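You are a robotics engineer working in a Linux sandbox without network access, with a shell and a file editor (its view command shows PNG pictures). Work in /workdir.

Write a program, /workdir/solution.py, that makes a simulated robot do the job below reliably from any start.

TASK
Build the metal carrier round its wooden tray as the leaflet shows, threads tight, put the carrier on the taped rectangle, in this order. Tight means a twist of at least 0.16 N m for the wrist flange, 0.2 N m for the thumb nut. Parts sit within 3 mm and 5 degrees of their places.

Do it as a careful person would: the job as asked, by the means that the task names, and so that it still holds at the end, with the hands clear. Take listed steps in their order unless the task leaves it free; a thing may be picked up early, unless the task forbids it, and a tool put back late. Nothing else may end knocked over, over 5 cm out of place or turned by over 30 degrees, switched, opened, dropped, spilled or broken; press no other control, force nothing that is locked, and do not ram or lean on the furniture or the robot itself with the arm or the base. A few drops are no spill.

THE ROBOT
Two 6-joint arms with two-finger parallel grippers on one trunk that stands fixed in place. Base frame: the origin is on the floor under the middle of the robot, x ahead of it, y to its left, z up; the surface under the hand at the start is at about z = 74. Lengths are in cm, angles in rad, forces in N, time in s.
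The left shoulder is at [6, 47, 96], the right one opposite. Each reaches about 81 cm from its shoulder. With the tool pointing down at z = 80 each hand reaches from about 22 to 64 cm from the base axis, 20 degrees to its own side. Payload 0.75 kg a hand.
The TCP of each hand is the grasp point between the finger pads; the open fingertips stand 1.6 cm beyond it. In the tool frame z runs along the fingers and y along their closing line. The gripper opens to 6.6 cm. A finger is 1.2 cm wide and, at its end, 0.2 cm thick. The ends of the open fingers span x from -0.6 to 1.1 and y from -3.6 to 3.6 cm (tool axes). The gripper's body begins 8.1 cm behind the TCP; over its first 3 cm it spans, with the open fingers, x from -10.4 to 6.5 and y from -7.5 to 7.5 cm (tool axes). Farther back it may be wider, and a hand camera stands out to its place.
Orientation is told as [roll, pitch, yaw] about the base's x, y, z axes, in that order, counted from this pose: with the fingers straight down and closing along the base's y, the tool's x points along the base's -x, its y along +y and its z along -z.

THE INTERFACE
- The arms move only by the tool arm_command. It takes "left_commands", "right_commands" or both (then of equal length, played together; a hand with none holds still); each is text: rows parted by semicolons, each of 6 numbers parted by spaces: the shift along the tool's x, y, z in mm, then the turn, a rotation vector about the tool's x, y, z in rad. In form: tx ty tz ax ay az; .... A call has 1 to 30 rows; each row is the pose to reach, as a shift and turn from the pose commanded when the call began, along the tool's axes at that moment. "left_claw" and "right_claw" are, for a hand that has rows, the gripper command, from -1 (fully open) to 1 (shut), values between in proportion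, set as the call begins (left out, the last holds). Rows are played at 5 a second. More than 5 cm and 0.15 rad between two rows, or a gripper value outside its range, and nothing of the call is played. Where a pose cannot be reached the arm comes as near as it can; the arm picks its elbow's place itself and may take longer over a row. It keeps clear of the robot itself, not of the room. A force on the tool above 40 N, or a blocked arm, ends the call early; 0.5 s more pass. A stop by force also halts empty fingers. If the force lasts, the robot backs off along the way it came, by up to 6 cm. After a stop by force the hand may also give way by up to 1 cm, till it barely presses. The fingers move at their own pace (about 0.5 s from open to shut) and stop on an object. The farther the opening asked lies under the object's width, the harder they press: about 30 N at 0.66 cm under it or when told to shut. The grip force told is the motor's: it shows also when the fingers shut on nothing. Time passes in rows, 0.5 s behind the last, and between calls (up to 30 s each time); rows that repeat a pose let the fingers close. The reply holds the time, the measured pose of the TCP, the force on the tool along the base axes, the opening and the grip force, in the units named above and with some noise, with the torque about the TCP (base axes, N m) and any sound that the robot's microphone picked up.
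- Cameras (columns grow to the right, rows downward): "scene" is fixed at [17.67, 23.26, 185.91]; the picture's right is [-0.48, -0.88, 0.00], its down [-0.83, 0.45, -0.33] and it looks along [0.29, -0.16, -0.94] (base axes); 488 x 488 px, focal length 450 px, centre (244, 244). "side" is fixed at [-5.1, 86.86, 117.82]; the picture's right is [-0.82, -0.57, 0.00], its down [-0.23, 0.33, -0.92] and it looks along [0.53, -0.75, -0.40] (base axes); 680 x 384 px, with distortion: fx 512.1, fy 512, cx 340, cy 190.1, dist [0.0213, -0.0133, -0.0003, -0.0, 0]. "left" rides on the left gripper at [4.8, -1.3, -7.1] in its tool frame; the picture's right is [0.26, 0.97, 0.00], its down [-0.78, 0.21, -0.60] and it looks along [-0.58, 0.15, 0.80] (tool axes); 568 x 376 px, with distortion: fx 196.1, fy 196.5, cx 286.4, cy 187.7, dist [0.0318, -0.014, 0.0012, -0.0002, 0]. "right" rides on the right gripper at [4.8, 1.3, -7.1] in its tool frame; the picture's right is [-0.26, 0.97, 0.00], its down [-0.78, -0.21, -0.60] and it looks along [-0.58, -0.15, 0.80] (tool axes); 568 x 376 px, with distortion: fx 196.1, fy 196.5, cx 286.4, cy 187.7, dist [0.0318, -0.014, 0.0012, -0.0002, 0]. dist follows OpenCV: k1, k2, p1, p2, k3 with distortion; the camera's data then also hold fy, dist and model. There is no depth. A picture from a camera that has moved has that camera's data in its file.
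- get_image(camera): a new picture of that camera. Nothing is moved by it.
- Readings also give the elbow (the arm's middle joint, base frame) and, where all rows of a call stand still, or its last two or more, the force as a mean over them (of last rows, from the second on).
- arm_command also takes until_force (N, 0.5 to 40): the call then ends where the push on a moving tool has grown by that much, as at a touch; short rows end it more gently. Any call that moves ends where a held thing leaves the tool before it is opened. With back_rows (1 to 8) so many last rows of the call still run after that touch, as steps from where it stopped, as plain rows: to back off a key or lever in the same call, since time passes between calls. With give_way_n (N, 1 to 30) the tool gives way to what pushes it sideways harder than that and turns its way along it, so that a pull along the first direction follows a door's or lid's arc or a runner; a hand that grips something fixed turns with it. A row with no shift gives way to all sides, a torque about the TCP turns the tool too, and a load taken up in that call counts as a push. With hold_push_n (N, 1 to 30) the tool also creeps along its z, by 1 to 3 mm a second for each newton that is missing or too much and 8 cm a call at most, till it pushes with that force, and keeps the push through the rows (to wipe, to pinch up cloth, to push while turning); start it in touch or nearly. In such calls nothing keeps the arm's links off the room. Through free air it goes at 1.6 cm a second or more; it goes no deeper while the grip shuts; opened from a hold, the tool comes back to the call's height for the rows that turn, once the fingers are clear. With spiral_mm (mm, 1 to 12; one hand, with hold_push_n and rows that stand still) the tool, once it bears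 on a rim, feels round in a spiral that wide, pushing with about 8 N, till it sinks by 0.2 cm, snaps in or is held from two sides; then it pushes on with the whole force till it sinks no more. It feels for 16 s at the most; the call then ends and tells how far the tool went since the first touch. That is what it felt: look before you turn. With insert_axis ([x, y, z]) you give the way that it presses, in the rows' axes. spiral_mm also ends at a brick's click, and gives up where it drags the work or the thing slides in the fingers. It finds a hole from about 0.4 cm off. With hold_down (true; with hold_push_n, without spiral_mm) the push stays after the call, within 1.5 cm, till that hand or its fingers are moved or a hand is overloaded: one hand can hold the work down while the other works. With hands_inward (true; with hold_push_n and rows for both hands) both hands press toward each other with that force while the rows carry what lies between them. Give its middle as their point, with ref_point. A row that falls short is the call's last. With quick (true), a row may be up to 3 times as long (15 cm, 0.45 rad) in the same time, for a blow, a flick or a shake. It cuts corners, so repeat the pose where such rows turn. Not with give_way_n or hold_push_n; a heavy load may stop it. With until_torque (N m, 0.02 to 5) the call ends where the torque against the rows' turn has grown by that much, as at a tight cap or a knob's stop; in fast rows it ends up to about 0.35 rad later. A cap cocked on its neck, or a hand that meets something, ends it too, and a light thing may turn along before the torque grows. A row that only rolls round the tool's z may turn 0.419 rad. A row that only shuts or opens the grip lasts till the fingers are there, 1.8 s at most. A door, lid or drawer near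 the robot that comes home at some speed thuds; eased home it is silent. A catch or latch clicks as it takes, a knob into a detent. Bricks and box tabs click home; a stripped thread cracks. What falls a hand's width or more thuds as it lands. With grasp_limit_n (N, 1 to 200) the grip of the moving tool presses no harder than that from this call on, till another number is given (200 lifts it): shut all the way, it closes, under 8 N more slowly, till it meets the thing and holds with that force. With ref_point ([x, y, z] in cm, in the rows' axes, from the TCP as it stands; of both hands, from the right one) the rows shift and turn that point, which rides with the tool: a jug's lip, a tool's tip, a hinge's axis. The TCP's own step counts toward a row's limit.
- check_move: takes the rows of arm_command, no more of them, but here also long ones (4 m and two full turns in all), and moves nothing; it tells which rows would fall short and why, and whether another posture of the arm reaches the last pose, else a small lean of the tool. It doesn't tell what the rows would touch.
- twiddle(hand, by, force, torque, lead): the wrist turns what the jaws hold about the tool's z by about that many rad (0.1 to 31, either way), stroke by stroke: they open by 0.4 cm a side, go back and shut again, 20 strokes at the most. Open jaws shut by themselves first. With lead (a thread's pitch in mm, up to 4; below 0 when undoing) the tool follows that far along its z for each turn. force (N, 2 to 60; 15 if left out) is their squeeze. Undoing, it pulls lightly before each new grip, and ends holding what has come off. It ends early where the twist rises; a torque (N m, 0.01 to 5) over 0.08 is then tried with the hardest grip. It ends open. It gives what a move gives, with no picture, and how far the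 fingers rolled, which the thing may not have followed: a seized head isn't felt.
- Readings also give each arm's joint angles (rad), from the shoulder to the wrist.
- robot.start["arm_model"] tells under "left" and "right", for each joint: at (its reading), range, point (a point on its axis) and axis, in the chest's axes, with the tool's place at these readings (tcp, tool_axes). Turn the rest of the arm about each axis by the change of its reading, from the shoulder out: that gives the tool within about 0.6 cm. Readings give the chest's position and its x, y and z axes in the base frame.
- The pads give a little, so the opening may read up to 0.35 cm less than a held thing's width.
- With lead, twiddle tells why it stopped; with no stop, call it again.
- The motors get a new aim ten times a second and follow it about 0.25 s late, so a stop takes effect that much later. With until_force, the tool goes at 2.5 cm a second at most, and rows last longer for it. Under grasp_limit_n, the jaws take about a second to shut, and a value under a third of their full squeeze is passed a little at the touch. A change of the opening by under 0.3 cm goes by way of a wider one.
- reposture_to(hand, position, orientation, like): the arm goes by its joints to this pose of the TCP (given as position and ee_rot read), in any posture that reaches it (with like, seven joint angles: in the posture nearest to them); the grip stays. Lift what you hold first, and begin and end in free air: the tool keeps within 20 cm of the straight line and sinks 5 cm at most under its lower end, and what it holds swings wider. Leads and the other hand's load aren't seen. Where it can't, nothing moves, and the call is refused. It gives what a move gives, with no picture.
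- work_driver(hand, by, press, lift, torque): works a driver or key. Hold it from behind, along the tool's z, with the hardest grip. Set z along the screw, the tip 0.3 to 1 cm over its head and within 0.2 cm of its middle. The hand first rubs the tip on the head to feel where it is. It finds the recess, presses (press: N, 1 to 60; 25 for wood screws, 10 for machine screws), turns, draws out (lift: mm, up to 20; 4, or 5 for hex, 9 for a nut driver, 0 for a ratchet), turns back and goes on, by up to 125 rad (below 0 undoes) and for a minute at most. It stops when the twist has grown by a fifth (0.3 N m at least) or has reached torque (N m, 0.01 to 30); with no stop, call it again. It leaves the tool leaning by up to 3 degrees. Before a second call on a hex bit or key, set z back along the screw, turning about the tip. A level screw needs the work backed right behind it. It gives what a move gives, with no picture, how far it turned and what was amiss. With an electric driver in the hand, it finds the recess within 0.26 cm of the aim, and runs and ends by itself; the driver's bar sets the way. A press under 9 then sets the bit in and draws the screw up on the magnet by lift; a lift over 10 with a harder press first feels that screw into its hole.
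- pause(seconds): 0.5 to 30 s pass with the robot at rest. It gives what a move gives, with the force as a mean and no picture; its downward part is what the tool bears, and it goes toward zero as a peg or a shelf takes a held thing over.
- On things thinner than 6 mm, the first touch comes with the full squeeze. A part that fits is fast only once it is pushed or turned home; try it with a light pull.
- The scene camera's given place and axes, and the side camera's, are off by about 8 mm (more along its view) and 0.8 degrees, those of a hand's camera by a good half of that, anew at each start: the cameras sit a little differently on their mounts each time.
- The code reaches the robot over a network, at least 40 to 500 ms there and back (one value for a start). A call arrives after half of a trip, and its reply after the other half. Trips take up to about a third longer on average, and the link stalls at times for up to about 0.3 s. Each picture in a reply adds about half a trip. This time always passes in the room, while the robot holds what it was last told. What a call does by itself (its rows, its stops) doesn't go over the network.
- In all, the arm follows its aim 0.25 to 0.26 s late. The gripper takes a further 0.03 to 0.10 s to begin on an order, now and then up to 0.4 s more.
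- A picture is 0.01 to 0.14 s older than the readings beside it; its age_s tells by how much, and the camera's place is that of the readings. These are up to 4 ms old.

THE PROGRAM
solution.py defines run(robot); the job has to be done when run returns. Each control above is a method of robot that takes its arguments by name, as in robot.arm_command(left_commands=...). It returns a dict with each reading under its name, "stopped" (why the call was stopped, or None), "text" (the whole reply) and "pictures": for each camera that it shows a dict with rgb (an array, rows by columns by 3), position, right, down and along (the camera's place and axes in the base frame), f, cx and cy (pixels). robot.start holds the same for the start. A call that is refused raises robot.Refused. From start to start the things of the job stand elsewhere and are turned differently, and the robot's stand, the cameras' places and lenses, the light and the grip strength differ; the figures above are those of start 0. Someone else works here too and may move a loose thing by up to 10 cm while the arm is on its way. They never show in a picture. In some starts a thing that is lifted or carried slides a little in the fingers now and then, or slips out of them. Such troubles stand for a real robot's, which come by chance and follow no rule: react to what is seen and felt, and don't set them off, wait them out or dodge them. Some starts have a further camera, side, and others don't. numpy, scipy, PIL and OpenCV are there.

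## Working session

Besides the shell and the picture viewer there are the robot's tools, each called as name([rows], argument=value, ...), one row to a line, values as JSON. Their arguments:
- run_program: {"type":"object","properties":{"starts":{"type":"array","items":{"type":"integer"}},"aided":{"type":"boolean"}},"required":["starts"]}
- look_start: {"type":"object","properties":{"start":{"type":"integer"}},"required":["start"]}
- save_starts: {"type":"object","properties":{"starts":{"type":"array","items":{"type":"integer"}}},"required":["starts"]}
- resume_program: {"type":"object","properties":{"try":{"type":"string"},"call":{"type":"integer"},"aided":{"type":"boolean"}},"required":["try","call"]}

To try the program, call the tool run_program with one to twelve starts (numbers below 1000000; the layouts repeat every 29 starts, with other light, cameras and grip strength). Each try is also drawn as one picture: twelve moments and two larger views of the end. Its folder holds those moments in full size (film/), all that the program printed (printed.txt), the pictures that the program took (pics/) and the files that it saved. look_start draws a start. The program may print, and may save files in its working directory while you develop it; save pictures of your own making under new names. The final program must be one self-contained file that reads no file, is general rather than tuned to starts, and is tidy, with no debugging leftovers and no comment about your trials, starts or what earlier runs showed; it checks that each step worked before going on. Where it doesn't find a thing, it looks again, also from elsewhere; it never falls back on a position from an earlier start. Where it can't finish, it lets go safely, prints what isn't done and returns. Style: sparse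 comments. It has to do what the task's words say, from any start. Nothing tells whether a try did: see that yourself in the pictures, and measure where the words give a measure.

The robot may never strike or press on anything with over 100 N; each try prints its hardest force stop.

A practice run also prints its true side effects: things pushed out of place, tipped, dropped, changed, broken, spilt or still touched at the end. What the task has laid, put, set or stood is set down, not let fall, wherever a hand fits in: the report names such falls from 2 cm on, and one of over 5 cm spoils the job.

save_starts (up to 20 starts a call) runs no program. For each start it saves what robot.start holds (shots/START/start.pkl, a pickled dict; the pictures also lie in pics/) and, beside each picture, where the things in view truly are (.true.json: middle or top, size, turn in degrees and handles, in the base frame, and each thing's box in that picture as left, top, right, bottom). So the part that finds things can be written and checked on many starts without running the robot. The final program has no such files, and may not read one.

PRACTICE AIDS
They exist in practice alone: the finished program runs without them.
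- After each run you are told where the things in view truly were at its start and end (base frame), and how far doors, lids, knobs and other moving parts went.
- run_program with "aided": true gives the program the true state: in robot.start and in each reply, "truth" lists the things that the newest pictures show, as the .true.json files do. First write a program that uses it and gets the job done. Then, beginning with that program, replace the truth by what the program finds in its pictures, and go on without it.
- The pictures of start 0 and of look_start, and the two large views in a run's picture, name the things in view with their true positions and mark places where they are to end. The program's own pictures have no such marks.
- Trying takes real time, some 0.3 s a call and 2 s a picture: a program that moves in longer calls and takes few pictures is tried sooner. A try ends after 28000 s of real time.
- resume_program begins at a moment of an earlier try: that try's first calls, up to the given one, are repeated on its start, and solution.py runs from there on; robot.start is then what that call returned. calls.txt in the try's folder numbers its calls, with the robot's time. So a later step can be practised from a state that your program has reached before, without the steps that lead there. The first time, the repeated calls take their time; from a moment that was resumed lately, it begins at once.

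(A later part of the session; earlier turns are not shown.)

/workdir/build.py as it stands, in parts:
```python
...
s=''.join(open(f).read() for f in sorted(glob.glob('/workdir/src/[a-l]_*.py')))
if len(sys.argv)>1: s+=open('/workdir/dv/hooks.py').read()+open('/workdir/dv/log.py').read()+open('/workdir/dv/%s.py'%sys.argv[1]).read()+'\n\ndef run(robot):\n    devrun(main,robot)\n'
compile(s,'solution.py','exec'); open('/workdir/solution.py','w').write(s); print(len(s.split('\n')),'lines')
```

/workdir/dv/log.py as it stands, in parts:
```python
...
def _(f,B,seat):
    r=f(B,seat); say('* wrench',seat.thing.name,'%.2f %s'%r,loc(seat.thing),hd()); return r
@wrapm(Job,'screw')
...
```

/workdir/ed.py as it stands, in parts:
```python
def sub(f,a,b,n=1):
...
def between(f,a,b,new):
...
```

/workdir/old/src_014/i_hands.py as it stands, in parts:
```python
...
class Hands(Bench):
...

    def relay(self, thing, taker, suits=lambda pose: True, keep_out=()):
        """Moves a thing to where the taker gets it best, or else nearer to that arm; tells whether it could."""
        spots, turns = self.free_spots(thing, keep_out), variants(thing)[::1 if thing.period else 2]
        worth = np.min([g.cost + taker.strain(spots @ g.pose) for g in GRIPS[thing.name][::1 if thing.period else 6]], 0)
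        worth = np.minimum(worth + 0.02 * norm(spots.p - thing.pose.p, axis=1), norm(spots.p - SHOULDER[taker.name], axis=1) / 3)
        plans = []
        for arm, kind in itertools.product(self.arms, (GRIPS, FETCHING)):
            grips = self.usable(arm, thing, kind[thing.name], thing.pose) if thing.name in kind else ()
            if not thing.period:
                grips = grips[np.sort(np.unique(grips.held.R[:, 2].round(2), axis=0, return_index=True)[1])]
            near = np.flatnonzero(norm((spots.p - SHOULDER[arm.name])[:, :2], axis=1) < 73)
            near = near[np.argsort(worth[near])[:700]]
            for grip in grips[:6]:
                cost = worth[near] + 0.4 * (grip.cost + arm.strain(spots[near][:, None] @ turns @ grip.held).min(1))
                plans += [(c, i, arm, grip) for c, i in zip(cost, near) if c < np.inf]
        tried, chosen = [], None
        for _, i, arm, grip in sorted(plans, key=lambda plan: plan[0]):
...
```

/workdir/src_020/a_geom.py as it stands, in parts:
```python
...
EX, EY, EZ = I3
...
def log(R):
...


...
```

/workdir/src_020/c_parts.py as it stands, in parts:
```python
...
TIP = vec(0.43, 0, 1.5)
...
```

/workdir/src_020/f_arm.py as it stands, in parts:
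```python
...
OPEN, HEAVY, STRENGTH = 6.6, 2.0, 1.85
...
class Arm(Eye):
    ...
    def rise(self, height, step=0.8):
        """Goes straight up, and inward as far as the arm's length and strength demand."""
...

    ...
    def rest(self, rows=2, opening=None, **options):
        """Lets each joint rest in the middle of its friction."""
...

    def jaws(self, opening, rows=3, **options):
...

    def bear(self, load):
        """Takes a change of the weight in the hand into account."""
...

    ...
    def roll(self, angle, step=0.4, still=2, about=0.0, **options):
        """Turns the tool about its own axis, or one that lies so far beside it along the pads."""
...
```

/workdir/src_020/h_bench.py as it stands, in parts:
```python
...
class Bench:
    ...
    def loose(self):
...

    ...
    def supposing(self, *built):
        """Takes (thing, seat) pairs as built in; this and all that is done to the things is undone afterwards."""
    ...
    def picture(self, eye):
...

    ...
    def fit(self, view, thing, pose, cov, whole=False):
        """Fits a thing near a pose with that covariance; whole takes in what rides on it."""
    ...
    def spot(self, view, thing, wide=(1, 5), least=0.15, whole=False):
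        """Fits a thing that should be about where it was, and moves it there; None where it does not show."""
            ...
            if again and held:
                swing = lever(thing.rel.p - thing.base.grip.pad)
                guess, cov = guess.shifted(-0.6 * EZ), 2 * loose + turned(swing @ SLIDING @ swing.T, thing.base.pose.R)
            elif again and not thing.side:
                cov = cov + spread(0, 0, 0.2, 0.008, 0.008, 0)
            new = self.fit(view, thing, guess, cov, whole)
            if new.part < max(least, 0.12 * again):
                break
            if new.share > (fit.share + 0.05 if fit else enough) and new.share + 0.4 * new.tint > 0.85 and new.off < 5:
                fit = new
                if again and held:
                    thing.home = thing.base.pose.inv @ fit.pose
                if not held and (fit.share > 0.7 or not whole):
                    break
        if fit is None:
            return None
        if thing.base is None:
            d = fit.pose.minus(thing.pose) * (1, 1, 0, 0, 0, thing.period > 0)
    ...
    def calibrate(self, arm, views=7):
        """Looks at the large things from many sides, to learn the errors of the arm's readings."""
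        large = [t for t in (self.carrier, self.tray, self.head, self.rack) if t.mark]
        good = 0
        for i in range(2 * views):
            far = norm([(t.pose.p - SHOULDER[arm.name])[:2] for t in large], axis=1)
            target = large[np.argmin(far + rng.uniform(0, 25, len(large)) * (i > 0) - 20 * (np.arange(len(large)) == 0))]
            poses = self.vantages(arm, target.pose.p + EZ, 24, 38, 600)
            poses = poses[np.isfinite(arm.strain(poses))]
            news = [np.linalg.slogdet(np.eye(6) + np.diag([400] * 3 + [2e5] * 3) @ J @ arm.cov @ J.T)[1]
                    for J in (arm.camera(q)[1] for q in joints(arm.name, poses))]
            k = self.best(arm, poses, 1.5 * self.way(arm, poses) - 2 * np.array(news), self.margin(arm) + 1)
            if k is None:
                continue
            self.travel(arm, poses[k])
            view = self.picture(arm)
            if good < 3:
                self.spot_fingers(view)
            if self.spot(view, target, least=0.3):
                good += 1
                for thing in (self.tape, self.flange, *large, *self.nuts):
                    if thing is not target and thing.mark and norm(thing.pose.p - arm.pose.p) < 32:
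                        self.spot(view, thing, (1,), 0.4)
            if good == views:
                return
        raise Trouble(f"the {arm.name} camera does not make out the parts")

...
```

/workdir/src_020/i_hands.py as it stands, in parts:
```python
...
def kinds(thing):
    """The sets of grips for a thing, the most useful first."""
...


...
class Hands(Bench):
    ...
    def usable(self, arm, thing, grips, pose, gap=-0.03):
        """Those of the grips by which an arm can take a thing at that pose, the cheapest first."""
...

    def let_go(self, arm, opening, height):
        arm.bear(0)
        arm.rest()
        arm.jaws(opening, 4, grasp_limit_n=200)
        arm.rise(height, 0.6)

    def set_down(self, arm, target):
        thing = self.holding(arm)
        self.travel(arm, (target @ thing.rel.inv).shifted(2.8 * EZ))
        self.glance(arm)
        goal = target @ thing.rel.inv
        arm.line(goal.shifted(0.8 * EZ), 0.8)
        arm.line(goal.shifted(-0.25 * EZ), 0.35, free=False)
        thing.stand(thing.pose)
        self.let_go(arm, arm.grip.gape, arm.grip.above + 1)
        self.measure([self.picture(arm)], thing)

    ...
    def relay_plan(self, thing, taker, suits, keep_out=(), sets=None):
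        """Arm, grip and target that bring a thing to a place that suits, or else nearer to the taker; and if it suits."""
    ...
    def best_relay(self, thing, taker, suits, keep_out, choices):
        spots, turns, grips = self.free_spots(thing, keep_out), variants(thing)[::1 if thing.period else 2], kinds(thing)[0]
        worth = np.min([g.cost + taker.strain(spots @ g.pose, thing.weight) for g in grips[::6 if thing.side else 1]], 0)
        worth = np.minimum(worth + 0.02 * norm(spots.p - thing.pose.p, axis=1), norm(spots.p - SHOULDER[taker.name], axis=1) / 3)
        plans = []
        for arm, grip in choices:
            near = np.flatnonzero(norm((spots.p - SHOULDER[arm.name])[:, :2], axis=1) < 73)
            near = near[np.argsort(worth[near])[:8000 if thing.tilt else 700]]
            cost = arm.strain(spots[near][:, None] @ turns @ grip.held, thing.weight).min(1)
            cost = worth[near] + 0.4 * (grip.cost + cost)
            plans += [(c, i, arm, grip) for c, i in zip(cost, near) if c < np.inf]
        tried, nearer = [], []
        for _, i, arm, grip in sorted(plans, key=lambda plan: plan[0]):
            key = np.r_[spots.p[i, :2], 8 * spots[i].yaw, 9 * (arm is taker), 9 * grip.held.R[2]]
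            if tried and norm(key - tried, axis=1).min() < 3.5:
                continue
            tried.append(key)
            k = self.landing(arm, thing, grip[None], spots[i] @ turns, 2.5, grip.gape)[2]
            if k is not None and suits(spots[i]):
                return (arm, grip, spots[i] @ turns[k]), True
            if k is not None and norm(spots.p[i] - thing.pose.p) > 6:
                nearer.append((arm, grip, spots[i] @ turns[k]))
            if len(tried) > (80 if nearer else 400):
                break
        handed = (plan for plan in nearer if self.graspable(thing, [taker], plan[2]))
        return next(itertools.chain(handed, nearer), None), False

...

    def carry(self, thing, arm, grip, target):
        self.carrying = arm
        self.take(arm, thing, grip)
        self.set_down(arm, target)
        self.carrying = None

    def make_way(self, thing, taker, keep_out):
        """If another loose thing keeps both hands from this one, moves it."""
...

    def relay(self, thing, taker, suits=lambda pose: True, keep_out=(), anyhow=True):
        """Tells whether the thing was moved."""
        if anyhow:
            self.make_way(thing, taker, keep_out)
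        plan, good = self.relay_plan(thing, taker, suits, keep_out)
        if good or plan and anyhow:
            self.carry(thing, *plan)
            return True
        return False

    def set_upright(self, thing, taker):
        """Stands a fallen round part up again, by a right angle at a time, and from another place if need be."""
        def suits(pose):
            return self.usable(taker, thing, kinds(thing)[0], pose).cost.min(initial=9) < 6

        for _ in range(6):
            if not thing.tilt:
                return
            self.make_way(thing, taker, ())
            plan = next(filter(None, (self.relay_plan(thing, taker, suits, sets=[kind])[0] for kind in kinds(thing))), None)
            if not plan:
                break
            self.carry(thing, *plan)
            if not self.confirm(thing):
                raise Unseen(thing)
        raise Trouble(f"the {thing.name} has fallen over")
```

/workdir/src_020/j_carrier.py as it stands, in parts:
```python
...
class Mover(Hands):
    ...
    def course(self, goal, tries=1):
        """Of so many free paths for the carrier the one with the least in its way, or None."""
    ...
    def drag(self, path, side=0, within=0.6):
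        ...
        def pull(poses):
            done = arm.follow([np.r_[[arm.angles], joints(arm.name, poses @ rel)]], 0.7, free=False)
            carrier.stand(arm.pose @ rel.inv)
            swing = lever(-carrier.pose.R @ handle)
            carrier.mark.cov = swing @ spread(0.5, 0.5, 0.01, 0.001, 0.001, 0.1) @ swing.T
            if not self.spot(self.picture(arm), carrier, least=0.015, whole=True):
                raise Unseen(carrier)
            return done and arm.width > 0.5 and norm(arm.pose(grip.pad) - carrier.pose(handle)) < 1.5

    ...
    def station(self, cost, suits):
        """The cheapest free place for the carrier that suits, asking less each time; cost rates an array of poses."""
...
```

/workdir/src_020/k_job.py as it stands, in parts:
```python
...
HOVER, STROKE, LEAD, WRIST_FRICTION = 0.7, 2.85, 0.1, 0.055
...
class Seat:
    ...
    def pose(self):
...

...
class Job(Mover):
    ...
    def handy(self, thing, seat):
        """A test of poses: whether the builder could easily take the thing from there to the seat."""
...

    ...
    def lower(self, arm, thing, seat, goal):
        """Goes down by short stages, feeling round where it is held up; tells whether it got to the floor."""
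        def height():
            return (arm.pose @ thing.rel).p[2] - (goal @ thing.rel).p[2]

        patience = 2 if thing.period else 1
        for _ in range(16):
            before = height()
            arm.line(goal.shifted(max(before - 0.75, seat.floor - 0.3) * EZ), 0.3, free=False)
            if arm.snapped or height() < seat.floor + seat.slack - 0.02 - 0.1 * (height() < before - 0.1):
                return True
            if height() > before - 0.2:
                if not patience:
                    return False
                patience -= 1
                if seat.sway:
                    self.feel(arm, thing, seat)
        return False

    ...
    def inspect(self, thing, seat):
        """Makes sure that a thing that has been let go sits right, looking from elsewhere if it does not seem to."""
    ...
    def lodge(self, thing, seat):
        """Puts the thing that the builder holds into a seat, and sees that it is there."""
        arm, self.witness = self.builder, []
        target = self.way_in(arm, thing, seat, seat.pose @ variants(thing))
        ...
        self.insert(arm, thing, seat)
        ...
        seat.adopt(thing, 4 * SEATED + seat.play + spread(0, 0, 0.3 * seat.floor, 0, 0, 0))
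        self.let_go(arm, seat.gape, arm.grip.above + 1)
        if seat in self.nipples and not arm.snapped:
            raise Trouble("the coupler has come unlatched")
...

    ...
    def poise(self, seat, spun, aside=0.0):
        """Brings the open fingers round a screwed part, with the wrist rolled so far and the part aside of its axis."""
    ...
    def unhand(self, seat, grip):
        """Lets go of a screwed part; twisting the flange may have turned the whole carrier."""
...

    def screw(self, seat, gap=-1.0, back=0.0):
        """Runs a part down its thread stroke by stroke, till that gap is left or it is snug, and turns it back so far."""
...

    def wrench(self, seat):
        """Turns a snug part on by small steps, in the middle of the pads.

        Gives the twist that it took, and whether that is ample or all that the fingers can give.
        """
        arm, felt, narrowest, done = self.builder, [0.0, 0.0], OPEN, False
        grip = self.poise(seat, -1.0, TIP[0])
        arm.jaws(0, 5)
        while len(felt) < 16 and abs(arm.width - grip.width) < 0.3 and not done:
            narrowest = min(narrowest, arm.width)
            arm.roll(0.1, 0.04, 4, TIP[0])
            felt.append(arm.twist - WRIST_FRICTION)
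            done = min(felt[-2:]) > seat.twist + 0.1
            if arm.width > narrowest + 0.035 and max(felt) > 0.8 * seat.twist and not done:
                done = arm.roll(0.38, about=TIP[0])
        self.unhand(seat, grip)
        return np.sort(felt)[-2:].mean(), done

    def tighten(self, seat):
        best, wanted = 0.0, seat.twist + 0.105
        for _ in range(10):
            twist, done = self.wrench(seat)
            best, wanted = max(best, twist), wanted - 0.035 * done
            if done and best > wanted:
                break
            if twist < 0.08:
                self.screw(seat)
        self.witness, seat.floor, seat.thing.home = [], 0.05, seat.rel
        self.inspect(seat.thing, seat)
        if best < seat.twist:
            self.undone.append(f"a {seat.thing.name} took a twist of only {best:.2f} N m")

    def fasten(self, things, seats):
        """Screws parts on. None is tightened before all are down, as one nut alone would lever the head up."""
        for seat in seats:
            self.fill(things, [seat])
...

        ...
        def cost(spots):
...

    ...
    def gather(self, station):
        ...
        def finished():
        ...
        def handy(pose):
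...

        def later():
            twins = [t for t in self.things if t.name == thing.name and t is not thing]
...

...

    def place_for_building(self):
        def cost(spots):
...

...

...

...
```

```bash
cd /workdir && cat src/f_arm.py; cat dry.py
```

```text
# ---------------------------------------------------------------- the arms

LOW = vec(-1.7, -1.2, 0.55, -1.6, 0.14, -2.93)
HIGH = vec(1.9, 1.205, 2.7, 1.6, 1.95, 2.93)
OPEN, HEAVY, STRENGTH = 6.6, 2.0, 1.85
STIFFNESS = vec(np.inf, 16000, 40000, np.inf, 5000, np.inf)
SUBSETS = grid(*[(0, 1)] * 6)[1:]


class Arm(Eye):
    """An arm with its hand camera; x[:6] are the errors of its joint readings."""
    DOUBT = vec(0.012, 0.012, 0.015, 0.05, 0.05, 0.08, 0.4, 0.45, 0.45, 0.006, 0.006, 0.006)

    def __init__(self, robot, name):
        at = vec(4.805, SIGN[name] * 1.272, -7.087)
        super().__init__(name, Pose(at, Rz(np.arctan2(at[1], at[0])) @ Ry(-0.6393) @ Rz(PI / 2)))
        self.robot, self.snapped, self.biases = robot, False, [np.zeros(6)]
        self.read(robot.start)
        self.biases = []
        self.angles_of(View(robot.start["pictures"].get(name) or robot.get_image(camera=name)["pictures"][name]))
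        self.load, self.stick, self.unsure = 0.0, np.zeros(6), spread(*[0] * 6, 0.0005, 0.002, *[0.001] * 4)
        self.guess_aim(chain(name, self.q + self.lead(self.q, 0))[0], 0.15)

    def read(self, reply):
        roll, pitch, yaw = reply[self.name + "_ee_rot"]
        self.raw = Pose(reply[self.name + "_position"], Rz(yaw) @ Ry(pitch) @ Rx(roll) @ DOWN)
        self.told = self.raw.nudged(np.median(self.biases, 0))
        self.q, self.width = joints(self.name, self.told), reply[self.name + "_gripper_width"]
        self.reply, self.squeeze = reply, reply[self.name + "_finger_force"]
        self.twist = -self.told.R[:, 2] @ reply[self.name + "_moment"]
        sounds = reply.get("heard") or ""
        self.snapped = (self.snapped or "snap" in sounds or "click" in sounds) and "pop" not in sounds

    def angles_of(self, view):
        """The joint readings behind a picture. The tool's pose is read with a bias that the camera's place lacks."""
        self.told = view.told @ self.mount.inv
        self.q = joints(self.name, self.told)
        self.biases = self.biases[-20:] + [self.told.minus(self.raw)]
        return self.q

    def camera(self, q):
        tool, axes, points = chain(self.name, q + self.x[:6])
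        cam = tool @ self.mount.nudged(self.x[6:])
        return cam, np.c_[np.c_[np.cross(axes, cam.p - points), axes].T, both(tool.R)]

    @property
    def angles(self):
        return self.q + self.x[:6]

    @property
    def pose(self):
        return chain(self.name, self.angles)[0]

    def radius(self, T):
        return norm((T.p - SHOULDER[self.name])[..., :2], axis=-1)

    def strain(self, T, load=0.0):
        """How awkward these tool poses are for the arm; infinite where it cannot take them."""
        q = joints(self.name, T) - self.x[:6]
        reach = stretch(self.name, T)
        reach = np.maximum(reach, np.sqrt(UPPER ** 2 + FORE ** 2 + 2 * UPPER * FORE * np.cos(q[..., 2] - CRANK)))
        cost = (np.maximum(reach - 52, 0) / 4) ** 2 + 2 * np.maximum(reach - 57, 0) ** 2 + 0.5 * q[..., 3] ** 2
        cost += (np.maximum(0.6 - q[..., 4], 0) / 0.35) ** 2 + (np.maximum(np.abs(q[..., 5]) - 2.4, 0) / 0.6) ** 2
        cost += (np.maximum(q[..., 1] - 1.13, 0) / 0.03) ** 2
        if load > HEAVY:
            cost += (np.maximum(self.burden(q)[..., 1] + 0.09 - STRENGTH, 0) / 0.06) ** 2
        return np.where(np.all((q > LOW) & (q < HIGH), -1) & (reach < 59.3), cost, np.inf)

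    def burden(self, q):
        """What the arm's own weight puts on each joint."""
        tool, _, points = chain(self.name, q)
        out = Rz(SIGN[self.name] * q[..., 0])[..., :1]
        levers = (np.stack([points[..., 2, :], points[..., 3, :], tool.p], -2) - SHOULDER[self.name]) @ out
        return levers[..., 0] @ np.array([(0, 0.016, -0.04, 0, 0, 0), (0, 0.016, 0.052, 0, -0.1, 0),
                                          (0, 0.009, -0.012, 0, 0.1, 0)])

    def lead(self, q, way):
        """By how much the aims must lead the joints, against weight and friction, to move them that way."""
        (tool, axes, points), loads = chain(self.name, q), self.burden(q)
        sag = vec(0, 0.6, -3, 0, 0, 0) - vec(0, 16, 2.6, 0, 1.6, 0) * loads
        stick = vec(2.4, 8.7, 4.5, 3, 4, 2.8) + vec(0, 7, 2.3, 0, 0, 0) * loads
        bend = self.load * np.cross(axes, tool.p[..., None, :] - points)[..., 2] / STIFFNESS
        return (sag + way * stick) / 1000 + way * self.stick + bend

    def guess_aim(self, aim, doubt):
        """The readings do not tell the pose last commanded, so it is estimated along with the friction."""
        self.aim = aim
        self.unsure[:6], self.unsure[:, :6] = 0, 0
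        self.unsure[:6, :6] = spread(*[doubt] * 3, *[doubt / 40] * 3)

    def learn(self):
        """Takes in where the joints that moved last have stopped, with nothing in the tool's way."""
        q, way = joints(self.name, self.aim), self.way
        tool, axes, points = chain(self.name, q)
        back = np.linalg.inv(np.c_[np.cross(axes, tool.p - points), axes].T)
        H, moved = np.c_[-back, np.diag(way)], way != 0
        S = (H @ self.unsure @ H.T + back @ spread(*[0.07] * 3, *[0.0025] * 3) @ back.T + 2e-6 * np.eye(6))[moved][:, moved]
        miss = (q - self.lead(self.q, way) - self.q)[moved]
        surprise = miss @ np.linalg.solve(S, miss)
        if surprise > 30:
            self.unsure[:6, :6] += spread(*[0.05] * 3, *[0.001] * 3)
        gain = self.unsure @ H[moved].T @ np.linalg.inv(S) / max(1, surprise / 30)
        step = gain @ miss
        self.aim, self.stick = self.aim.nudged(step[:6]), self.stick + step[6:]
        self.unsure = self.unsure - gain @ H[moved] @ self.unsure + spread(*[0.005] * 3, *[1e-4] * 3, *[1e-5] * 6)

    def play(self, aims, opening=None, **options):
        """Sends aims, as the motors read them; tells whether all of them were played."""
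        if opening is not None:
            options[self.name + "_claw"] = float(np.clip(1 - 2 * opening / OPEN, -1, 1))
        for i in range(0, len(aims.p), 30):
            rel, end = self.aim.inv @ aims[i:i + 30], aims[i:i + 30][-1]
            turns = log(rel.R)
            turns -= 2 * PI * unit(turns) * (np.cumsum(norm(np.diff(turns, axis=0, prepend=0), axis=1) > PI) % 2)[:, None]
            rows = ";".join(" ".join(f"{v:.5f}" for v in row) for row in np.c_[10 * rel.p, turns])
            self.read(self.robot.arm_command(**{self.name + "_commands": rows}, **options))
            if "now the measured" in self.reply["text"]:
                self.guess_aim(self.told, 0.1)
                return False
            if self.reply["stopped"] or "out of reach" in self.reply["text"]:
                self.guess_aim(self.told, 0.5)
                return False
            carry = np.eye(12)
            carry[:6, :6] = lever(end.p - self.aim.p)
            self.aim, self.unsure = end, carry @ self.unsure @ carry.T
        return True

    def follow(self, legs, step=3.2, free=True, **options):
        """Goes along runs of joint angles; free says that the tool meets nothing on the way."""
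        rows, last = [], joints(self.name, self.aim)
        for leg in legs:
            way = np.diff(leg, axis=0)
            way = np.sign(way) * (np.abs(way) * len(way) > 0.0008)
            q = leg - self.x[:6]
            aims = np.r_[[last], q + self.lead(q, np.r_[way[:1], way])]
            aims[:, 1], aims[:, 2] = np.minimum(aims[:, 1], 1.215), np.maximum(aims[:, 2], 0.5)
            T = chain(self.name, aims)[0]
            d = T[1:].minus(T[:-1])
            most = np.r_[3.2, np.full(len(way), step)]
            pace = np.max([norm(d[:, :3], axis=1) / most, norm(d[:, 3:], axis=1) / np.minimum(0.135, 0.07 * most),
                           np.abs(np.diff(aims[:, :3], axis=0)).max(1) / np.minimum(0.1, 0.035 * most)], 0)
            s = np.r_[0, np.cumsum(pace + 1e-9)]
            n = int(s[-1]) + 1
            marks = np.linspace(0, s[-1], n + 1)[1:]
            if n > 2:
                marks = np.interp(np.r_[np.arange(0.5, n), n], np.arange(n + 1), np.r_[0, marks])
            rows += [[np.interp(m, s, column) for column in aims.T] for m in marks]
            last = aims[-1]
        before = self.angles
        done = self.play(chain(self.name, np.array(rows + rows[-1:]))[0], **options)
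        far = np.abs(leg[-1] - leg[-8:][0]) > 0.004
        self.way = way[-1] * far * done * ((self.angles - before) * way[-1] > 0.003 if len(legs) == 1 else 1)
        if free:
            self.learn()
        return done

    def straight(self, goal, start=None):
        start = start or self.pose
        d = goal.minus(start)
        count = 2 + int(norm(d[:3]) / 0.4 + norm(d[3:]) / 0.03)
        return joints(self.name, start.nudged(np.linspace(0, 1, count)[:, None] * d))

    def line(self, goal, step=1.5, **options):
        if stretch(self.name, goal) > 60:
            raise Trouble(f"the {self.name} arm does not reach far enough")
        return self.follow([self.straight(goal)], step, **options)

    def rise(self, height, step=0.8):
        """Goes straight up, and inward as far as the arm's length and strength demand."""
        goal, most = self.pose.shifted(height * EZ), STRENGTH + 0.08 if self.load > HEAVY else np.inf
        while stretch(self.name, goal) > 59.5 or self.burden(joints(self.name, goal))[1] > most:
            goal = goal.shifted(0.1 * unit((SHOULDER[self.name] - goal.p) * (1, 1, 0)))
        return self.line(goal, step, free=False)

    def settle(self, goal, points=(TIP,), within=0.07, height=0.15, tries=5, hover=0.0, lean=0.02):
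        """Brings points of the tool to where the goal has them, by as few joints as will do.

        With hover it stays that much higher, so that a dip takes the points there.
        """
        urge = np.zeros(6)
        for i in range(tries + 1):
            q = self.angles
            tool, axes, hubs = chain(self.name, q)
            shifts = np.r_[np.cross(axes[:, None], tool(points) - hubs[:, None]), [tool(points) - goal(points)]]
            up = shifts[..., 2].mean(1)
            A = np.c_[shifts[..., :2].reshape(7, -1) / within, np.r_[axes, [tool.minus(goal)[3:]]] / lean]
            A = np.c_[A - bool(hover) * np.outer(up / up[1], A[1]), (up - hover * (np.arange(7) == 6)) / height]
            slope, miss = A[:6], A[6]
            if np.abs(miss).max() < 1:
                return True
            if i < tries:
                some = SUBSETS[:, :, None] * slope
                steps = -np.linalg.solve(some @ some.swapaxes(1, 2) + 400 * np.eye(6), some @ miss[:, None])[..., 0]
                left, scatter = np.abs(miss + steps @ slope), SUBSETS @ np.square(0.002 * norm(slope, axis=1))
                step = steps[np.argmin(scatter + np.square(left).sum(1) + 100 * np.maximum(left.max(1) - 0.8, 0))]
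                self.follow([np.array([q, q + step + urge * np.sign(step)])], 1.5)
                urge = np.minimum(urge + 0.001, 0.004) * ((self.angles - q) * step < 0.25 * step ** 2)
        return False

    def dip(self, z, step=0.3):
        """Goes up or down to a height by the shoulder alone; friction holds the other joints."""
        q, swing = self.angles, (self.pose.p[2] - z) / self.radius(self.pose)
        return self.follow([np.array([q, q + swing * np.eye(6)[1]])], step, free=swing < 0)

    def rest(self, rows=2, opening=None, **options):
        """Lets each joint rest in the middle of its friction."""
        aim = chain(self.name, self.q + self.lead(self.q, 0))[0]
        d = aim.minus(self.aim)
        n = 1 + int(norm(d[:3]) / 3 + norm(d[3:]) / 0.1)
        return self.play(self.aim.nudged(np.minimum(np.arange(1, n + rows) / n, 1)[:, None] * d), opening, **options)

    def jaws(self, opening, rows=3, **options):
        return self.rest(rows, opening, **options)

    def bear(self, load):
        """Takes a change of the weight in the hand into account."""
        self.load = load
        self.unsure[:3, :3] += spread(0.02, 0.02, 0.08)

    def press(self, force):
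        """Pushes straight down with about that force."""
        self.load -= force
        self.follow([np.array([self.angles, self.angles + (0, 0.001, 0.001, 0, 0, 0)])], free=False)
        self.load += force

    def sway(self, turns):
        """Swings the aim about the wrist by these small turns, a row for each."""
        wrist = Pose(self.aim.p - WRIST * self.aim.R[:, 2])
        return self.play(wrist @ Pose(R=exp(turns)) @ wrist.inv @ self.aim)

    @property
    def spun(self):
        return SIGN[self.name] * self.q[5]

    def roll(self, angle, step=0.4, still=2, about=0.0, **options):
        """Turns the tool about its own axis, or one that lies so far beside it along the pads."""
        n = 1 + int(abs(angle) / step)
        turns = Pose(about * EX, Rz(angle * np.minimum(np.arange(1, n + 1 + still) / n, 1)))
        return self.play(self.aim @ turns @ Pose(-about * EX), **options)
# kinematic dry run of the planners on the true layouts
from dev import *
import lay,ba,traceback
from lay import layout,panel,put,uv
def dry(s,verbose=False,jitter=0,seed=0):
    st=start(s%40); L=layout(s) if s<1000 else __import__('gen').synth(s); log_=[]; rs=np.random.default_rng(s); jitter=s>=1000 and s%2
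    class R: start=st; Refused=ValueError
    B=Job(R()); rect=L['rectangle'][0]; x,y=rect.p[:2]
    e=rs.uniform(0,1.3); B.table=vec((x-15.3+e,y-31),(x+55.5,y-31),(x+55.5,y+97),(x-15.3+e,y+97))
    cnt={}
    for t in B.things:
        if t.name in L:
            T=L[t.name][cnt.get(t.name,0)]; cnt[t.name]=cnt.get(t.name,0)+1
            if t.name=='pad' and T.R[1,0]>0: T=T@Pose(R=Rz(PI))
            t.stand(T)
    B.leaflet.stand(flat(x+36,y+30,0))
    if jitter:
        t=B.loose()[rs.integers(6)]; sp=B.free_spots(t); d=norm(sp.p-t.pose.p,axis=1); sp=sp[(d<10)&(d>4)]
        if len(sp.p): t.stand(sp[rs.integers(len(sp.p))])
    stat=dict(rows=0,maxs=0)
    for a in B.arms:
        a.cov=a.cov*1e-3
        a.learn=lambda:None
        def play(aims,opening=None,a=a,**o):
            stat['rows']+=len(aims.p)+2.5; a.aim=aims[-1]
            if opening is not None: a.width=opening if opening>0 else a.pending; a.squeeze=30*(opening==0)
            return True
        def follow(legs,step=3.2,free=True,a=a,f=a.follow,**o):
            assert all(np.isfinite(l).all() for l in legs); f(legs,step,False); a.q=legs[-1][-1]; stat['maxs']=max(stat['maxs'],stretch(a.name,chain(a.name,np.vstack(legs))[0]).max()); return True
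        a.play=play; a.follow=follow
    def come_to(arm,thing,grip,f=B.come_to):
        arm.pending=grip.width; R=grip.held.R
        log_.append('%s:%s%s%s'%(arm.name[0].upper(),thing.name[:4],'/%d'%round(np.degrees(np.arcsin(R[2,0]))) if abs(R[2,0])>.01 else '','s%d'%round(np.degrees(grip.skew))+('e%.0f'%abs(grip.pose(grip.pad)[1])) if grip.skew and thing.name!='carrier' else '')+'(%.0f)'%grip.cost); f(arm,thing,grip)
    B.come_to=come_to; B.picture=lambda e:None; B.spot=B.measure=lambda *a,**k:True; B.review=lambda:None; B.loaded=lambda:True; B.confirm=lambda *a:True
    B.screw=lambda *a:None; B.tighten=lambda seat:seat is B.stud and B.carrier.stand(B.carrier.pose@Pose(R=Rz(-rs.uniform(0,.55)**2))); B.click=lambda a,s:setattr(a,"snapped",True) or True; B.prepare=lambda:None; B.feel=lambda *a:None
    shots=[]; trails=[]
    def snap(n):
        im=panel(rect,[(t.name,t.pose) for t in B.placed()],'%d %s'%(s,n))
        for T in trails: put(im,*T,col=(0,0,255),fill=False)
        trails.clear(); shots.append(im)
    def sd(arm,target,f=B.set_down): trails.append((B.holding(arm).name,target)); f(arm,target)
    B.set_down=sd
    def drag(path,side=0,within=.6,f=B.drag):
        f(path,side,within)
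        if within>.5: B.carrier.stand(B.carrier.pose.nudged(rs.normal(size=6)*(.3,.3,0,0,0,.03)))
    B.drag=drag
    def rec(tr):
        log_.append('!'+str(tr)+' at(%.0f,%.0f,%.0f)'%(*B.carrier.pose.p[:2],np.degrees(B.carrier.pose.yaw)))
        if sum(l[0]=='!' for l in log_)>3: raise RuntimeError(str(tr))
    B.recover=rec
    t0=time.process_time()
    try:
        for n,f in B.steps():
            f(); log_.append('|')
            if n=='room for building': log_.append('S2(%.0f,%.0f,%.0f)'%(*B.carrier.pose.p[:2],np.degrees(B.carrier.pose.yaw)))
            if n in('room for building','the couplers'): snap(n)
    except Exception as e:
        log_.append('FAIL '+n+' '+repr(e)); snap('fail')
        if not isinstance(e,(Trouble,RuntimeError)) or verbose: traceback.print_exc()
    print(s,'cpu %.0f t %.0f maxs %.1f'%(time.process_time()-t0,stat['rows']*.2,stat['maxs']),' '.join(log_).replace('| |','|'),flush=True)
    return shots,B
if __name__=='__main__':
    from multiprocessing import Pool
    S=[i for a in sys.argv[1:] for i in range(int(a.split('-')[0]),int(a.split('-')[-1])+1)] or range(29)
    def one(s): return dry(s,len(S)==1)[0][-2:]
    with Pool(2) as P: out=P.map(one,S,1)
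    mont([i for o in out for i in (o+o)[:2]],4 if len(S)<15 else 6,'v/a.png',1 if len(S)<15 else .8)
```

```bash
cd /workdir && cat > p_.py <<'EOF'
from ed import *
# 1 heavy hand-over
between('src/i_hands.py','        handed = (plan for plan in nearer','    def carry(','''        return min(nearer, key=lambda plan: max(self.cheapest(thing, [taker], plan[2]), 3), default=None), False

    def cheapest(self, thing, arms, pose):
        """The cost of the cheapest grip by which one of the arms can take a thing at that pose."""
        return min(self.usable(arm, thing, kind, pose).cost.min(initial=np.inf) for arm in arms for kind in kinds(thing))

    def graspable(self, thing):
        return any(self.cheapest(thing, [arm], thing.pose) < np.inf for arm in self.arms)

''')
between('src/i_hands.py','    def relay(self','    def set_upright','''    def relay(self, thing, taker, suits=lambda pose: True, keep_out=()):
        """Tells whether the thing was moved."""
        self.make_way(thing, taker, keep_out)
        plan = self.relay_plan(thing, taker, suits, keep_out)[0]
        if plan:
            self.carry(thing, *plan)
        return bool(plan)

''')
between('src/k_job.py','        def later():','    def place_for_building','''        def toll(plan):
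            return plan[1].cost + self.cheapest(thing, [self.builder], plan[2]) if plan else np.inf

        def later():
            twins = [t for t in self.things if t.name == thing.name and t is not thing]
            with finished() as seats, self.supposing(*zip(twins, seats)):
                plan, good = self.relay_plan(thing, self.builder, self.handy(thing, seats[-1]))
                return toll(plan), good

        swept = self.swept(self.course(station, 12) or station[None])
        for thing in self.loose():
            for _ in range(3):
                toll_later, good_later = (0, True) if handy(thing.pose) else later()
                if good_later and toll_later < 6:
                    break
                if toll_later == np.inf:
                    self.make_way(thing, self.builder, swept)
                plan, good = self.relay_plan(thing, self.builder, handy, swept)
                if not good:
                    plan, good = self.relay_plan(thing, self.builder, handy)
                if not plan or toll(plan) > toll_later - 4 and (good_later or not good):
                    break
                self.carry(thing, *plan)

''')
# 2 drag vision
sub('src/h_bench.py','''            if new.share > (fit.share + 0.05 if fit else enough) and new.share + 0.4 * new.tint > 0.85 and new.off < 5:
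''','''            hue = max(new.tint, 0.45 * (thing is self.carrier))
            if new.share > (fit.share + 0.05 if fit else enough) and new.share + 0.4 * hue > 0.85 and new.off < 5:
''')
sub('src/j_carrier.py','''            if not self.spot(self.picture(arm), carrier, least=0.015, whole=True):
''','''            view = self.picture(arm)
            if not any(self.spot(view, carrier, least=0.015, whole=whole) for whole in (True, False)):
''')
# 3 twist
between('src/k_job.py','    def wrench(','    def fasten(','''    def wrench(self, seat):
        """Turns a snug part on by small steps, in the middle of the pads.

        Gives the twists that it took, and whether they are ample or all that the fingers can give.
        """
        arm, felt, narrowest, done = self.builder, [0.0], OPEN, False
        grip = self.poise(seat, -1.0, TIP[0])
        arm.jaws(0, 5)
        while len(felt) < 15 and abs(arm.width - grip.width) < 0.3 and not done:
            narrowest = min(narrowest, arm.width)
            arm.roll(0.1, 0.04, 4, TIP[0])
            felt.append(arm.twist - WRIST_FRICTION)
            done = min(felt[-2:]) > seat.twist + 0.1
            if arm.width > narrowest + 0.035 and max(felt) > 0.8 * seat.twist and not done:
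                done = arm.roll(0.38, about=TIP[0])
                felt.append(arm.twist - WRIST_FRICTION)
        self.unhand(seat, grip)
        return felt, done

    def tighten(self, seat):
        felt, wanted = [0.0], seat.twist + 0.135
        for _ in range(10):
            twists, done = self.wrench(seat)
            felt += twists
            best, wanted = np.sort(felt)[-2:].mean(), wanted - 0.035 * done
            if done and best > wanted:
                break
            if max(twists) < 0.08:
                self.screw(seat)
        self.witness, seat.floor, seat.thing.home = [], 0.05, seat.rel
        self.inspect(seat.thing, seat)
        if best < seat.twist:
            self.undone.append(f"a {seat.thing.name} took a twist of only {best:.2f} N m")

''')
sub('dv/log.py',"'%.2f %s'%r,","np.round(np.sort(r[0])[-3:],2),r[1],")
# 4 wedged fingers
sub('src/k_job.py','''        patience = 2 if thing.period else 1
''','''        patience = 2 if thing.period else 1
        overhang = max(goal(thing.rel.p)[2] - goal(TIP)[2] - 0.37, 0) * (thing in self.cartridges)
''')
sub('src/k_job.py','seat.floor - 0.3) * EZ), 0.3, free=False)','seat.floor - 0.3 + overhang) * EZ), 0.3, free=False)')
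between('src/i_hands.py','    def let_go(','    def set_down(','''    def let_go(self, arm, opening, height, cramped=False):
        """Opens the fingers and draws them off. If they are wedged in a cramped place, they first come up a little."""
        arm.bear(0)
        arm.rest()
        shut = arm.width
        arm.jaws(opening, 4, grasp_limit_n=200)
        if cramped and arm.width < shut + 0.15:
            arm.jaws(0, 4)
            arm.rise(0.8, 0.4)
            arm.jaws(opening, 4)
        arm.rise(height, 0.6)

''')
sub('src/k_job.py','''        self.let_go(arm, seat.gape, arm.grip.above + 1)
        if seat in''','''        self.let_go(arm, seat.gape, arm.grip.above + 1, thing in self.cartridges)
        if seat in''')
EOF
python p_.py && grep -n "^TIP\|TIP =" src/*.py; grep -n "graspable\|\.relay(" src/*.py dv/*.py; cp dry_all.txt dry_all_020.txt; cp dry_syn.txt dry_syn_020.txt; python build.py e8; cat dev.py | head -30
```

```text
src/c_parts.py:215:TIP = vec(0.43, 0, 1.5)
src/i_hands.py:277:    def graspable(self, thing):
src/i_hands.py:291:                return self.graspable(thing)
src/i_hands.py:293:        for other in self.loose() * (not self.graspable(thing)):
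src/j_carrier.py:140:            if not any([self.relay(thing, self.builder, keep_out=self.swept(path)) for thing in blocking]):
src/j_carrier.py:148:        for far, bearing in grid((7, 12, 18), ROUND[::2])[:0 if keep_out or self.graspable(thing) else None]:
src/j_carrier.py:153:                    frees = self.graspable(thing)
src/k_job.py:141:        in_the_way = [t for t in things if t.on(self.carrier) or self.stray(t) and self.graspable(t)]
src/k_job.py:151:            if not any(self.relay(t, self.builder, self.handy(t, seat)) if t.name in FETCHING else self.regrip(t, seat)
src/k_job.py:331:            if moved and not any(t.play is ASTRAY and self.graspable(t) for t in things):
3155 lines
import pickle,json,sys,glob,time
for _f in sorted(glob.glob('/workdir/src/[a-k]_*.py')): exec(compile(open(_f).read(),_f,'exec'))
from mont import mont,lab
np.set_printoptions(precision=3,suppress=True,linewidth=200)
def draw(view,items,s=3,crop=None,others=(),col=(0,0,255),gam=1):
    im=cv2.resize(view.rgb[:,:,::-1],None,fx=s,fy=s,interpolation=cv2.INTER_CUBIC); allv=[np.zeros((0,2))]
    if gam!=1: im=(255*(im/255.)**gam).astype(np.uint8)
    for sh,rel in items:
        E=visible(view,sh,rel,[(a,b,-0.02) for a,b in items if b is not rel]+list(others),px=3)
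        uv=(view.project(rel(E[:,:3]))+.5)*s-.5; allv.append(uv)
        for u in uv: cv2.circle(im,(int(u[0]*8),int(u[1]*8)),5,col,-1,cv2.LINE_AA,3)
    if isinstance(crop,str):
        uv=np.vstack(allv); a=np.maximum(uv.min(0)-10*s,0).astype(int); b=(uv.max(0)+10*s).astype(int); im=im[a[1]:b[1],a[0]:b[0]]
    elif crop: im=im[crop[1]*s:crop[3]*s,crop[0]*s:crop[2]*s]
    return np.ascontiguousarray(im)
def rectify(view,rel,xr,yr,z,ppc=40,axes=(0,1,2),grid=True):
    xs=np.arange(xr[0],xr[1],1/ppc); ys=np.arange(yr[1],yr[0],-1/ppc)
    P=np.zeros((len(ys),len(xs),3)); P[...,axes[0]]=xs; P[...,axes[1]]=ys[:,None]; P[...,axes[2]]=z
    uv=view.project(P@rel.R.T+rel.p).astype(np.float32)
    im=cv2.remap(np.ascontiguousarray(view.rgb[:,:,::-1]),uv[...,0],uv[...,1],cv2.INTER_CUBIC)
    if grid:
      for x in range(int(np.ceil(xr[0])),int(xr[1])+1):
        u=int(round((x-xr[0])*ppc)); cv2.putText(im,str(x),(u-6,12),0,.4,(0,255,255),1)
        for y in range(int(np.ceil(yr[0])),int(yr[1])+1):
            v=int(round((yr[1]-y)*ppc)); cv2.drawMarker(im,(u,v),(255,0,255),0,5)
      for y in range(int(np.ceil(yr[0])),int(yr[1])+1): cv2.putText(im,str(y),(0,int((yr[1]-y)*ppc)+4),0,.4,(0,255,255),1)
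    return im
def tpose(t):
    T=flat(*t.get('centre',t.get('top'))[:2],np.radians(t['yaw']))
    return T@Pose((0,.7,0)) if t['name']=='carrier' else T
```

```bash
cd /workdir && cat q16.py; time python dry.py > dry_all.txt 2>&1; grep -c . dry_all.txt; grep -n "FAIL\|!" dry_all.txt | cut -c1-300; echo; for f in dry_all_020.txt dry_all.txt; do echo $f; sort -n $f | awk '{s=$1; h=""; for(i=1;i<=NF;i++) if($i ~ /head/) h=h" "$i; print s, $3, $5, h}' ; done | paste -s -d'\n' | pr -2 -t -w 200 -l 200
```

```text
import glob,re,pickle,numpy as np
rows=[]
for f in sorted(glob.glob('runs/0[12][789]_*/log.txt')+glob.glob('runs/020_*/log.txt')):
    L=open(f).read().split('\n'); d=None; inh=None; lows=0
    for l in L:
        m=re.search(r'taken w([\d.]+) .*inhand \[\s*(\S+)\s+(\S+)\s+([^\s\]|]+)',l)
        if m: inh=(float(m[1]),float(m[4])); lows=0
        lows+=' lower ' in l
        m=re.match(r'\[(\d+) .*\* installed cartridge',l)
        if m:
            d=d or pickle.load(open(f[:-7]+'data.pkl','rb'))['calls']
            for i in range(int(m[1])-1,int(m[1])-25,-1):
                k,a,r=d[i]
                if k=='arm_command' and a.get('grasp_limit_n')==200 and a.get('left_claw',1)<1:
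                    rows.append((round((1-a['left_claw'])*3.3,1),d[i-1][2]['left_gripper_width'],r['left_gripper_width'],*inh,lows)); break
R=np.array(rows); print(len(R))
for g in np.unique(R[:,0]):
    r=R[R[:,0]==g]; print(g,len(r),'grow',np.percentile(r[:,2]-r[:,1],[0,2,10,50,100]).round(2),'depth',np.percentile(r[:,4],[0,2,10,50,90,100]).round(2))
print(R[(R[:,4]<-.05)|(R[:,2]-R[:,1]<.3)])
29

dry_all_020.txt											    dry_all.txt
0 10 704  R:head/-30(1) L:head/-15(0)								    0 10 704  R:head/-30(1) L:head/-15(0)
1 9 731	 R:head/15(0) L:head/-15(0)								    1 9 731  R:head/15(0) L:head/-15(0)
2 8 729	 R:head/15(0) L:head/-30(1)								    2 10 729  R:head/15(0) L:head/-30(1)
3 8 738	 R:head(0) L:head/-45(3)								    3 8 738  R:head(0) L:head/-45(3)
4 8 684	 L:head/15(0)										    4 9 687  L:head/15(0)
5 8 752	 R:head/-30(1) L:head/15(0)								    5 8 751  R:head/-30(1) L:head/15(0)
6 18 804  R:head(0) L:head/-45(9) L:head(0)							    6 36 807  R:head(0) L:head/-45(9) L:head(0)
7 9 717	 R:head/45(6) L:head/45(5)								    7 13 718  R:head/45(6) L:head/45(5)
8 10 704  R:head(0) L:head/-15(0)								    8 13 708  R:head(0) L:head/-15(0)
9 22 831  R:head/-30(1) L:head/51(18) L:head(0)							    9 34 821  R:head/-30(1) L:head(0) L:head(0)
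10 13 812  R:head/15(0) L:head/-30(1)								    10 13 787  R:head/15(0) L:head/-30(1)
11 13 749  R:head(0) L:head/-45(5)								    11 12 746  R:head(0) L:head/-45(5)
12 9 712  R:head(2) L:head/-15(0)								    12 12 720  R:head(2) L:head/-15(0)
13 10 759  R:head(0) L:head/-45(5)								    13 10 765  R:head(0) L:head/-45(5)
14 11 696  R:head(0) L:head/-30(1)								    14 15 712  R:head(0) L:head/-30(1)
15 20 829  R:head(0) L:head/51(21) L:head(0)							    15 28 823  R:head/-15(0) L:head/45(13) L:head(0)
16 12 728  R:head/15(3) L:head/30(1)								    16 15 737  R:head/15(3) L:head/30(1)
17 8 755  R:head/25(8) L:head/-15(0)								    17 16 751  R:head/25(8) L:head/-15(0)
18 8 682  R:head/30(1) L:head/-45(4)								    18 10 683  R:head/30(1) L:head/-45(4)
19 19 918  R:head/45(13) L:head/51(21) L:head/15(0)						    19 20 900  R:head/48(13) L:head(0) L:head/15(0)
20 9 749  R:head/-45(13) L:head/45(2)								    20 16 740  R:head/-45(13) L:head/45(2)
21 19 820  R:head(0) L:head/48(19) L:head(0)							    21 32 822  R:head/-30(1) L:head(0) L:head(0)
22 10 740  R:head/-30(1) L:head/-15(0)								    22 12 735  R:head/-30(1) L:head/-15(0)
23 10 728  R:head(0) L:head/-30(2)								    23 12 729  R:head(0) L:head/-30(2)
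24 16 766  R:head/30(1) L:head/-45(6)								    24 29 767  R:head/30(1) L:head/-45(6)
25 9 647  R:head(0) L:head/-30(5)								    25 14 656  R:head(0) L:head/-30(5)
26 9 695  R:head(0) L:head/-30(1)								    26 11 690  R:head(0) L:head/-30(1)
27 10 711  R:head(0) L:head/-15(0)								    27 12 711  R:head(0) L:head/-15(0)
28 13 718  R:head/15(4) L:head/-15(0)								    28 14 720  R:head/15(4) L:head/-15(0)
real	3m53.705s
user	7m34.024s
sys	0m2.873s
```

```bash
cd /workdir && grep -E "^(15|6|9|19) " dry_all.txt; grep -E "^(15) " dry_all_020.txt; python dry.py 15 >/dev/null
```

```text
6 cpu 36 t 807 maxs 58.6 | L:tray/30(2) | L:nut(0) L:flan/-15(0) L:coup/-15(0) L:carr(1) | S2(36,8,49) L:cart/15(0) L:cart(0) L:cart/-15(0) L:cart(0) L:cart(0) | L:plat/-15(1) L:plat/-30(2) | R:head(0) L:head/-45(9) L:head(0) | L:nut(0) R:nut(0) L:nut/-15(1) L:nut(0) | L:flan(0) | L:coup/15(0) L:coup(0) R:coup/-30(1) L:coup(5) | R:carr/30(2) |
9 cpu 34 t 821 maxs 59.1 | L:tray/-45(2) | R:head/-30(1) L:head(0) R:carr(1) | S2(46,13,-133) L:cart(0) L:cart(0) L:cart/-15(0) L:cart(0) L:cart/15(0) | L:plat/-15(1) L:plat/-30(4) | L:head(0) | L:nut/15(0) L:nut(0) R:nut(0) L:nut/25(1) L:nut(0) | L:flan/35(2) L:flan(0) | L:coup/-51(4) L:coup(0) R:coup/41(2) L:coup(5) | R:carr(1) |
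15 cpu 28 t 823 maxs 59.2 | R:flan/15(0) R:nut/25(0) R:carr/-15(1) | L:tray/30(1) | L:flan(0) L:nut(0) R:nut/41(1) L:nut(0) R:carr/15(1) R:head/-15(0) L:head/45(13) | S2(40,7,-137) L:cart/-15(0) L:cart(0) L:cart/-15(0) L:cart(0) L:cart(0) | L:plat/-15(1) L:plat/-30(2) | L:head(0) | L:nut(0) L:nut(0) | L:flan(0) | L:coup(1) L:coup/-48(4) L:coup(0) | R:carr/30(3) |
19 cpu 20 t 900 maxs 58.5 | L:flan/-15(0) L:nut/-30(1) R:nut/-30(1) R:coup/-15(0) R:carr/15(1) | L:tray/30(1) | R:head/48(13) L:coup(0) L:head(0) L:coup/-30(1) R:carr/15(2) | S2(39,8,52) L:cart/-30(1) L:cart(0) L:cart/-15(0) L:cart(0) L:cart(0) | L:plat/-15s12e2(9) L:plat/-15s24e2(14) | L:head/15(0) | L:nut(0) R:nut/-40(2) L:nut(0) | L:flan(0) | L:coup(0) L:coup/15(0) L:coup(0) | R:carr/30(2) |
15 cpu 20 t 829 maxs 59.2 | R:flan/15(0) R:nut/25(0) R:carr/-15(1) | L:tray/30(1) | L:flan(0) L:nut(0) R:carr/15(1) | S2(40,7,-137) L:cart/-15(0) L:cart(0) L:cart/-15(0) L:cart(0) L:cart(0) | L:plat/-15(1) L:plat/-30(2) | R:head(0) L:head/51(21) L:head(0) | L:nut(0) R:nut/15(0) L:nut/-40(2) L:nut(0) | L:flan(0) | L:coup(1) L:coup/-48(4) L:coup(0) | R:carr/30(3) |
```

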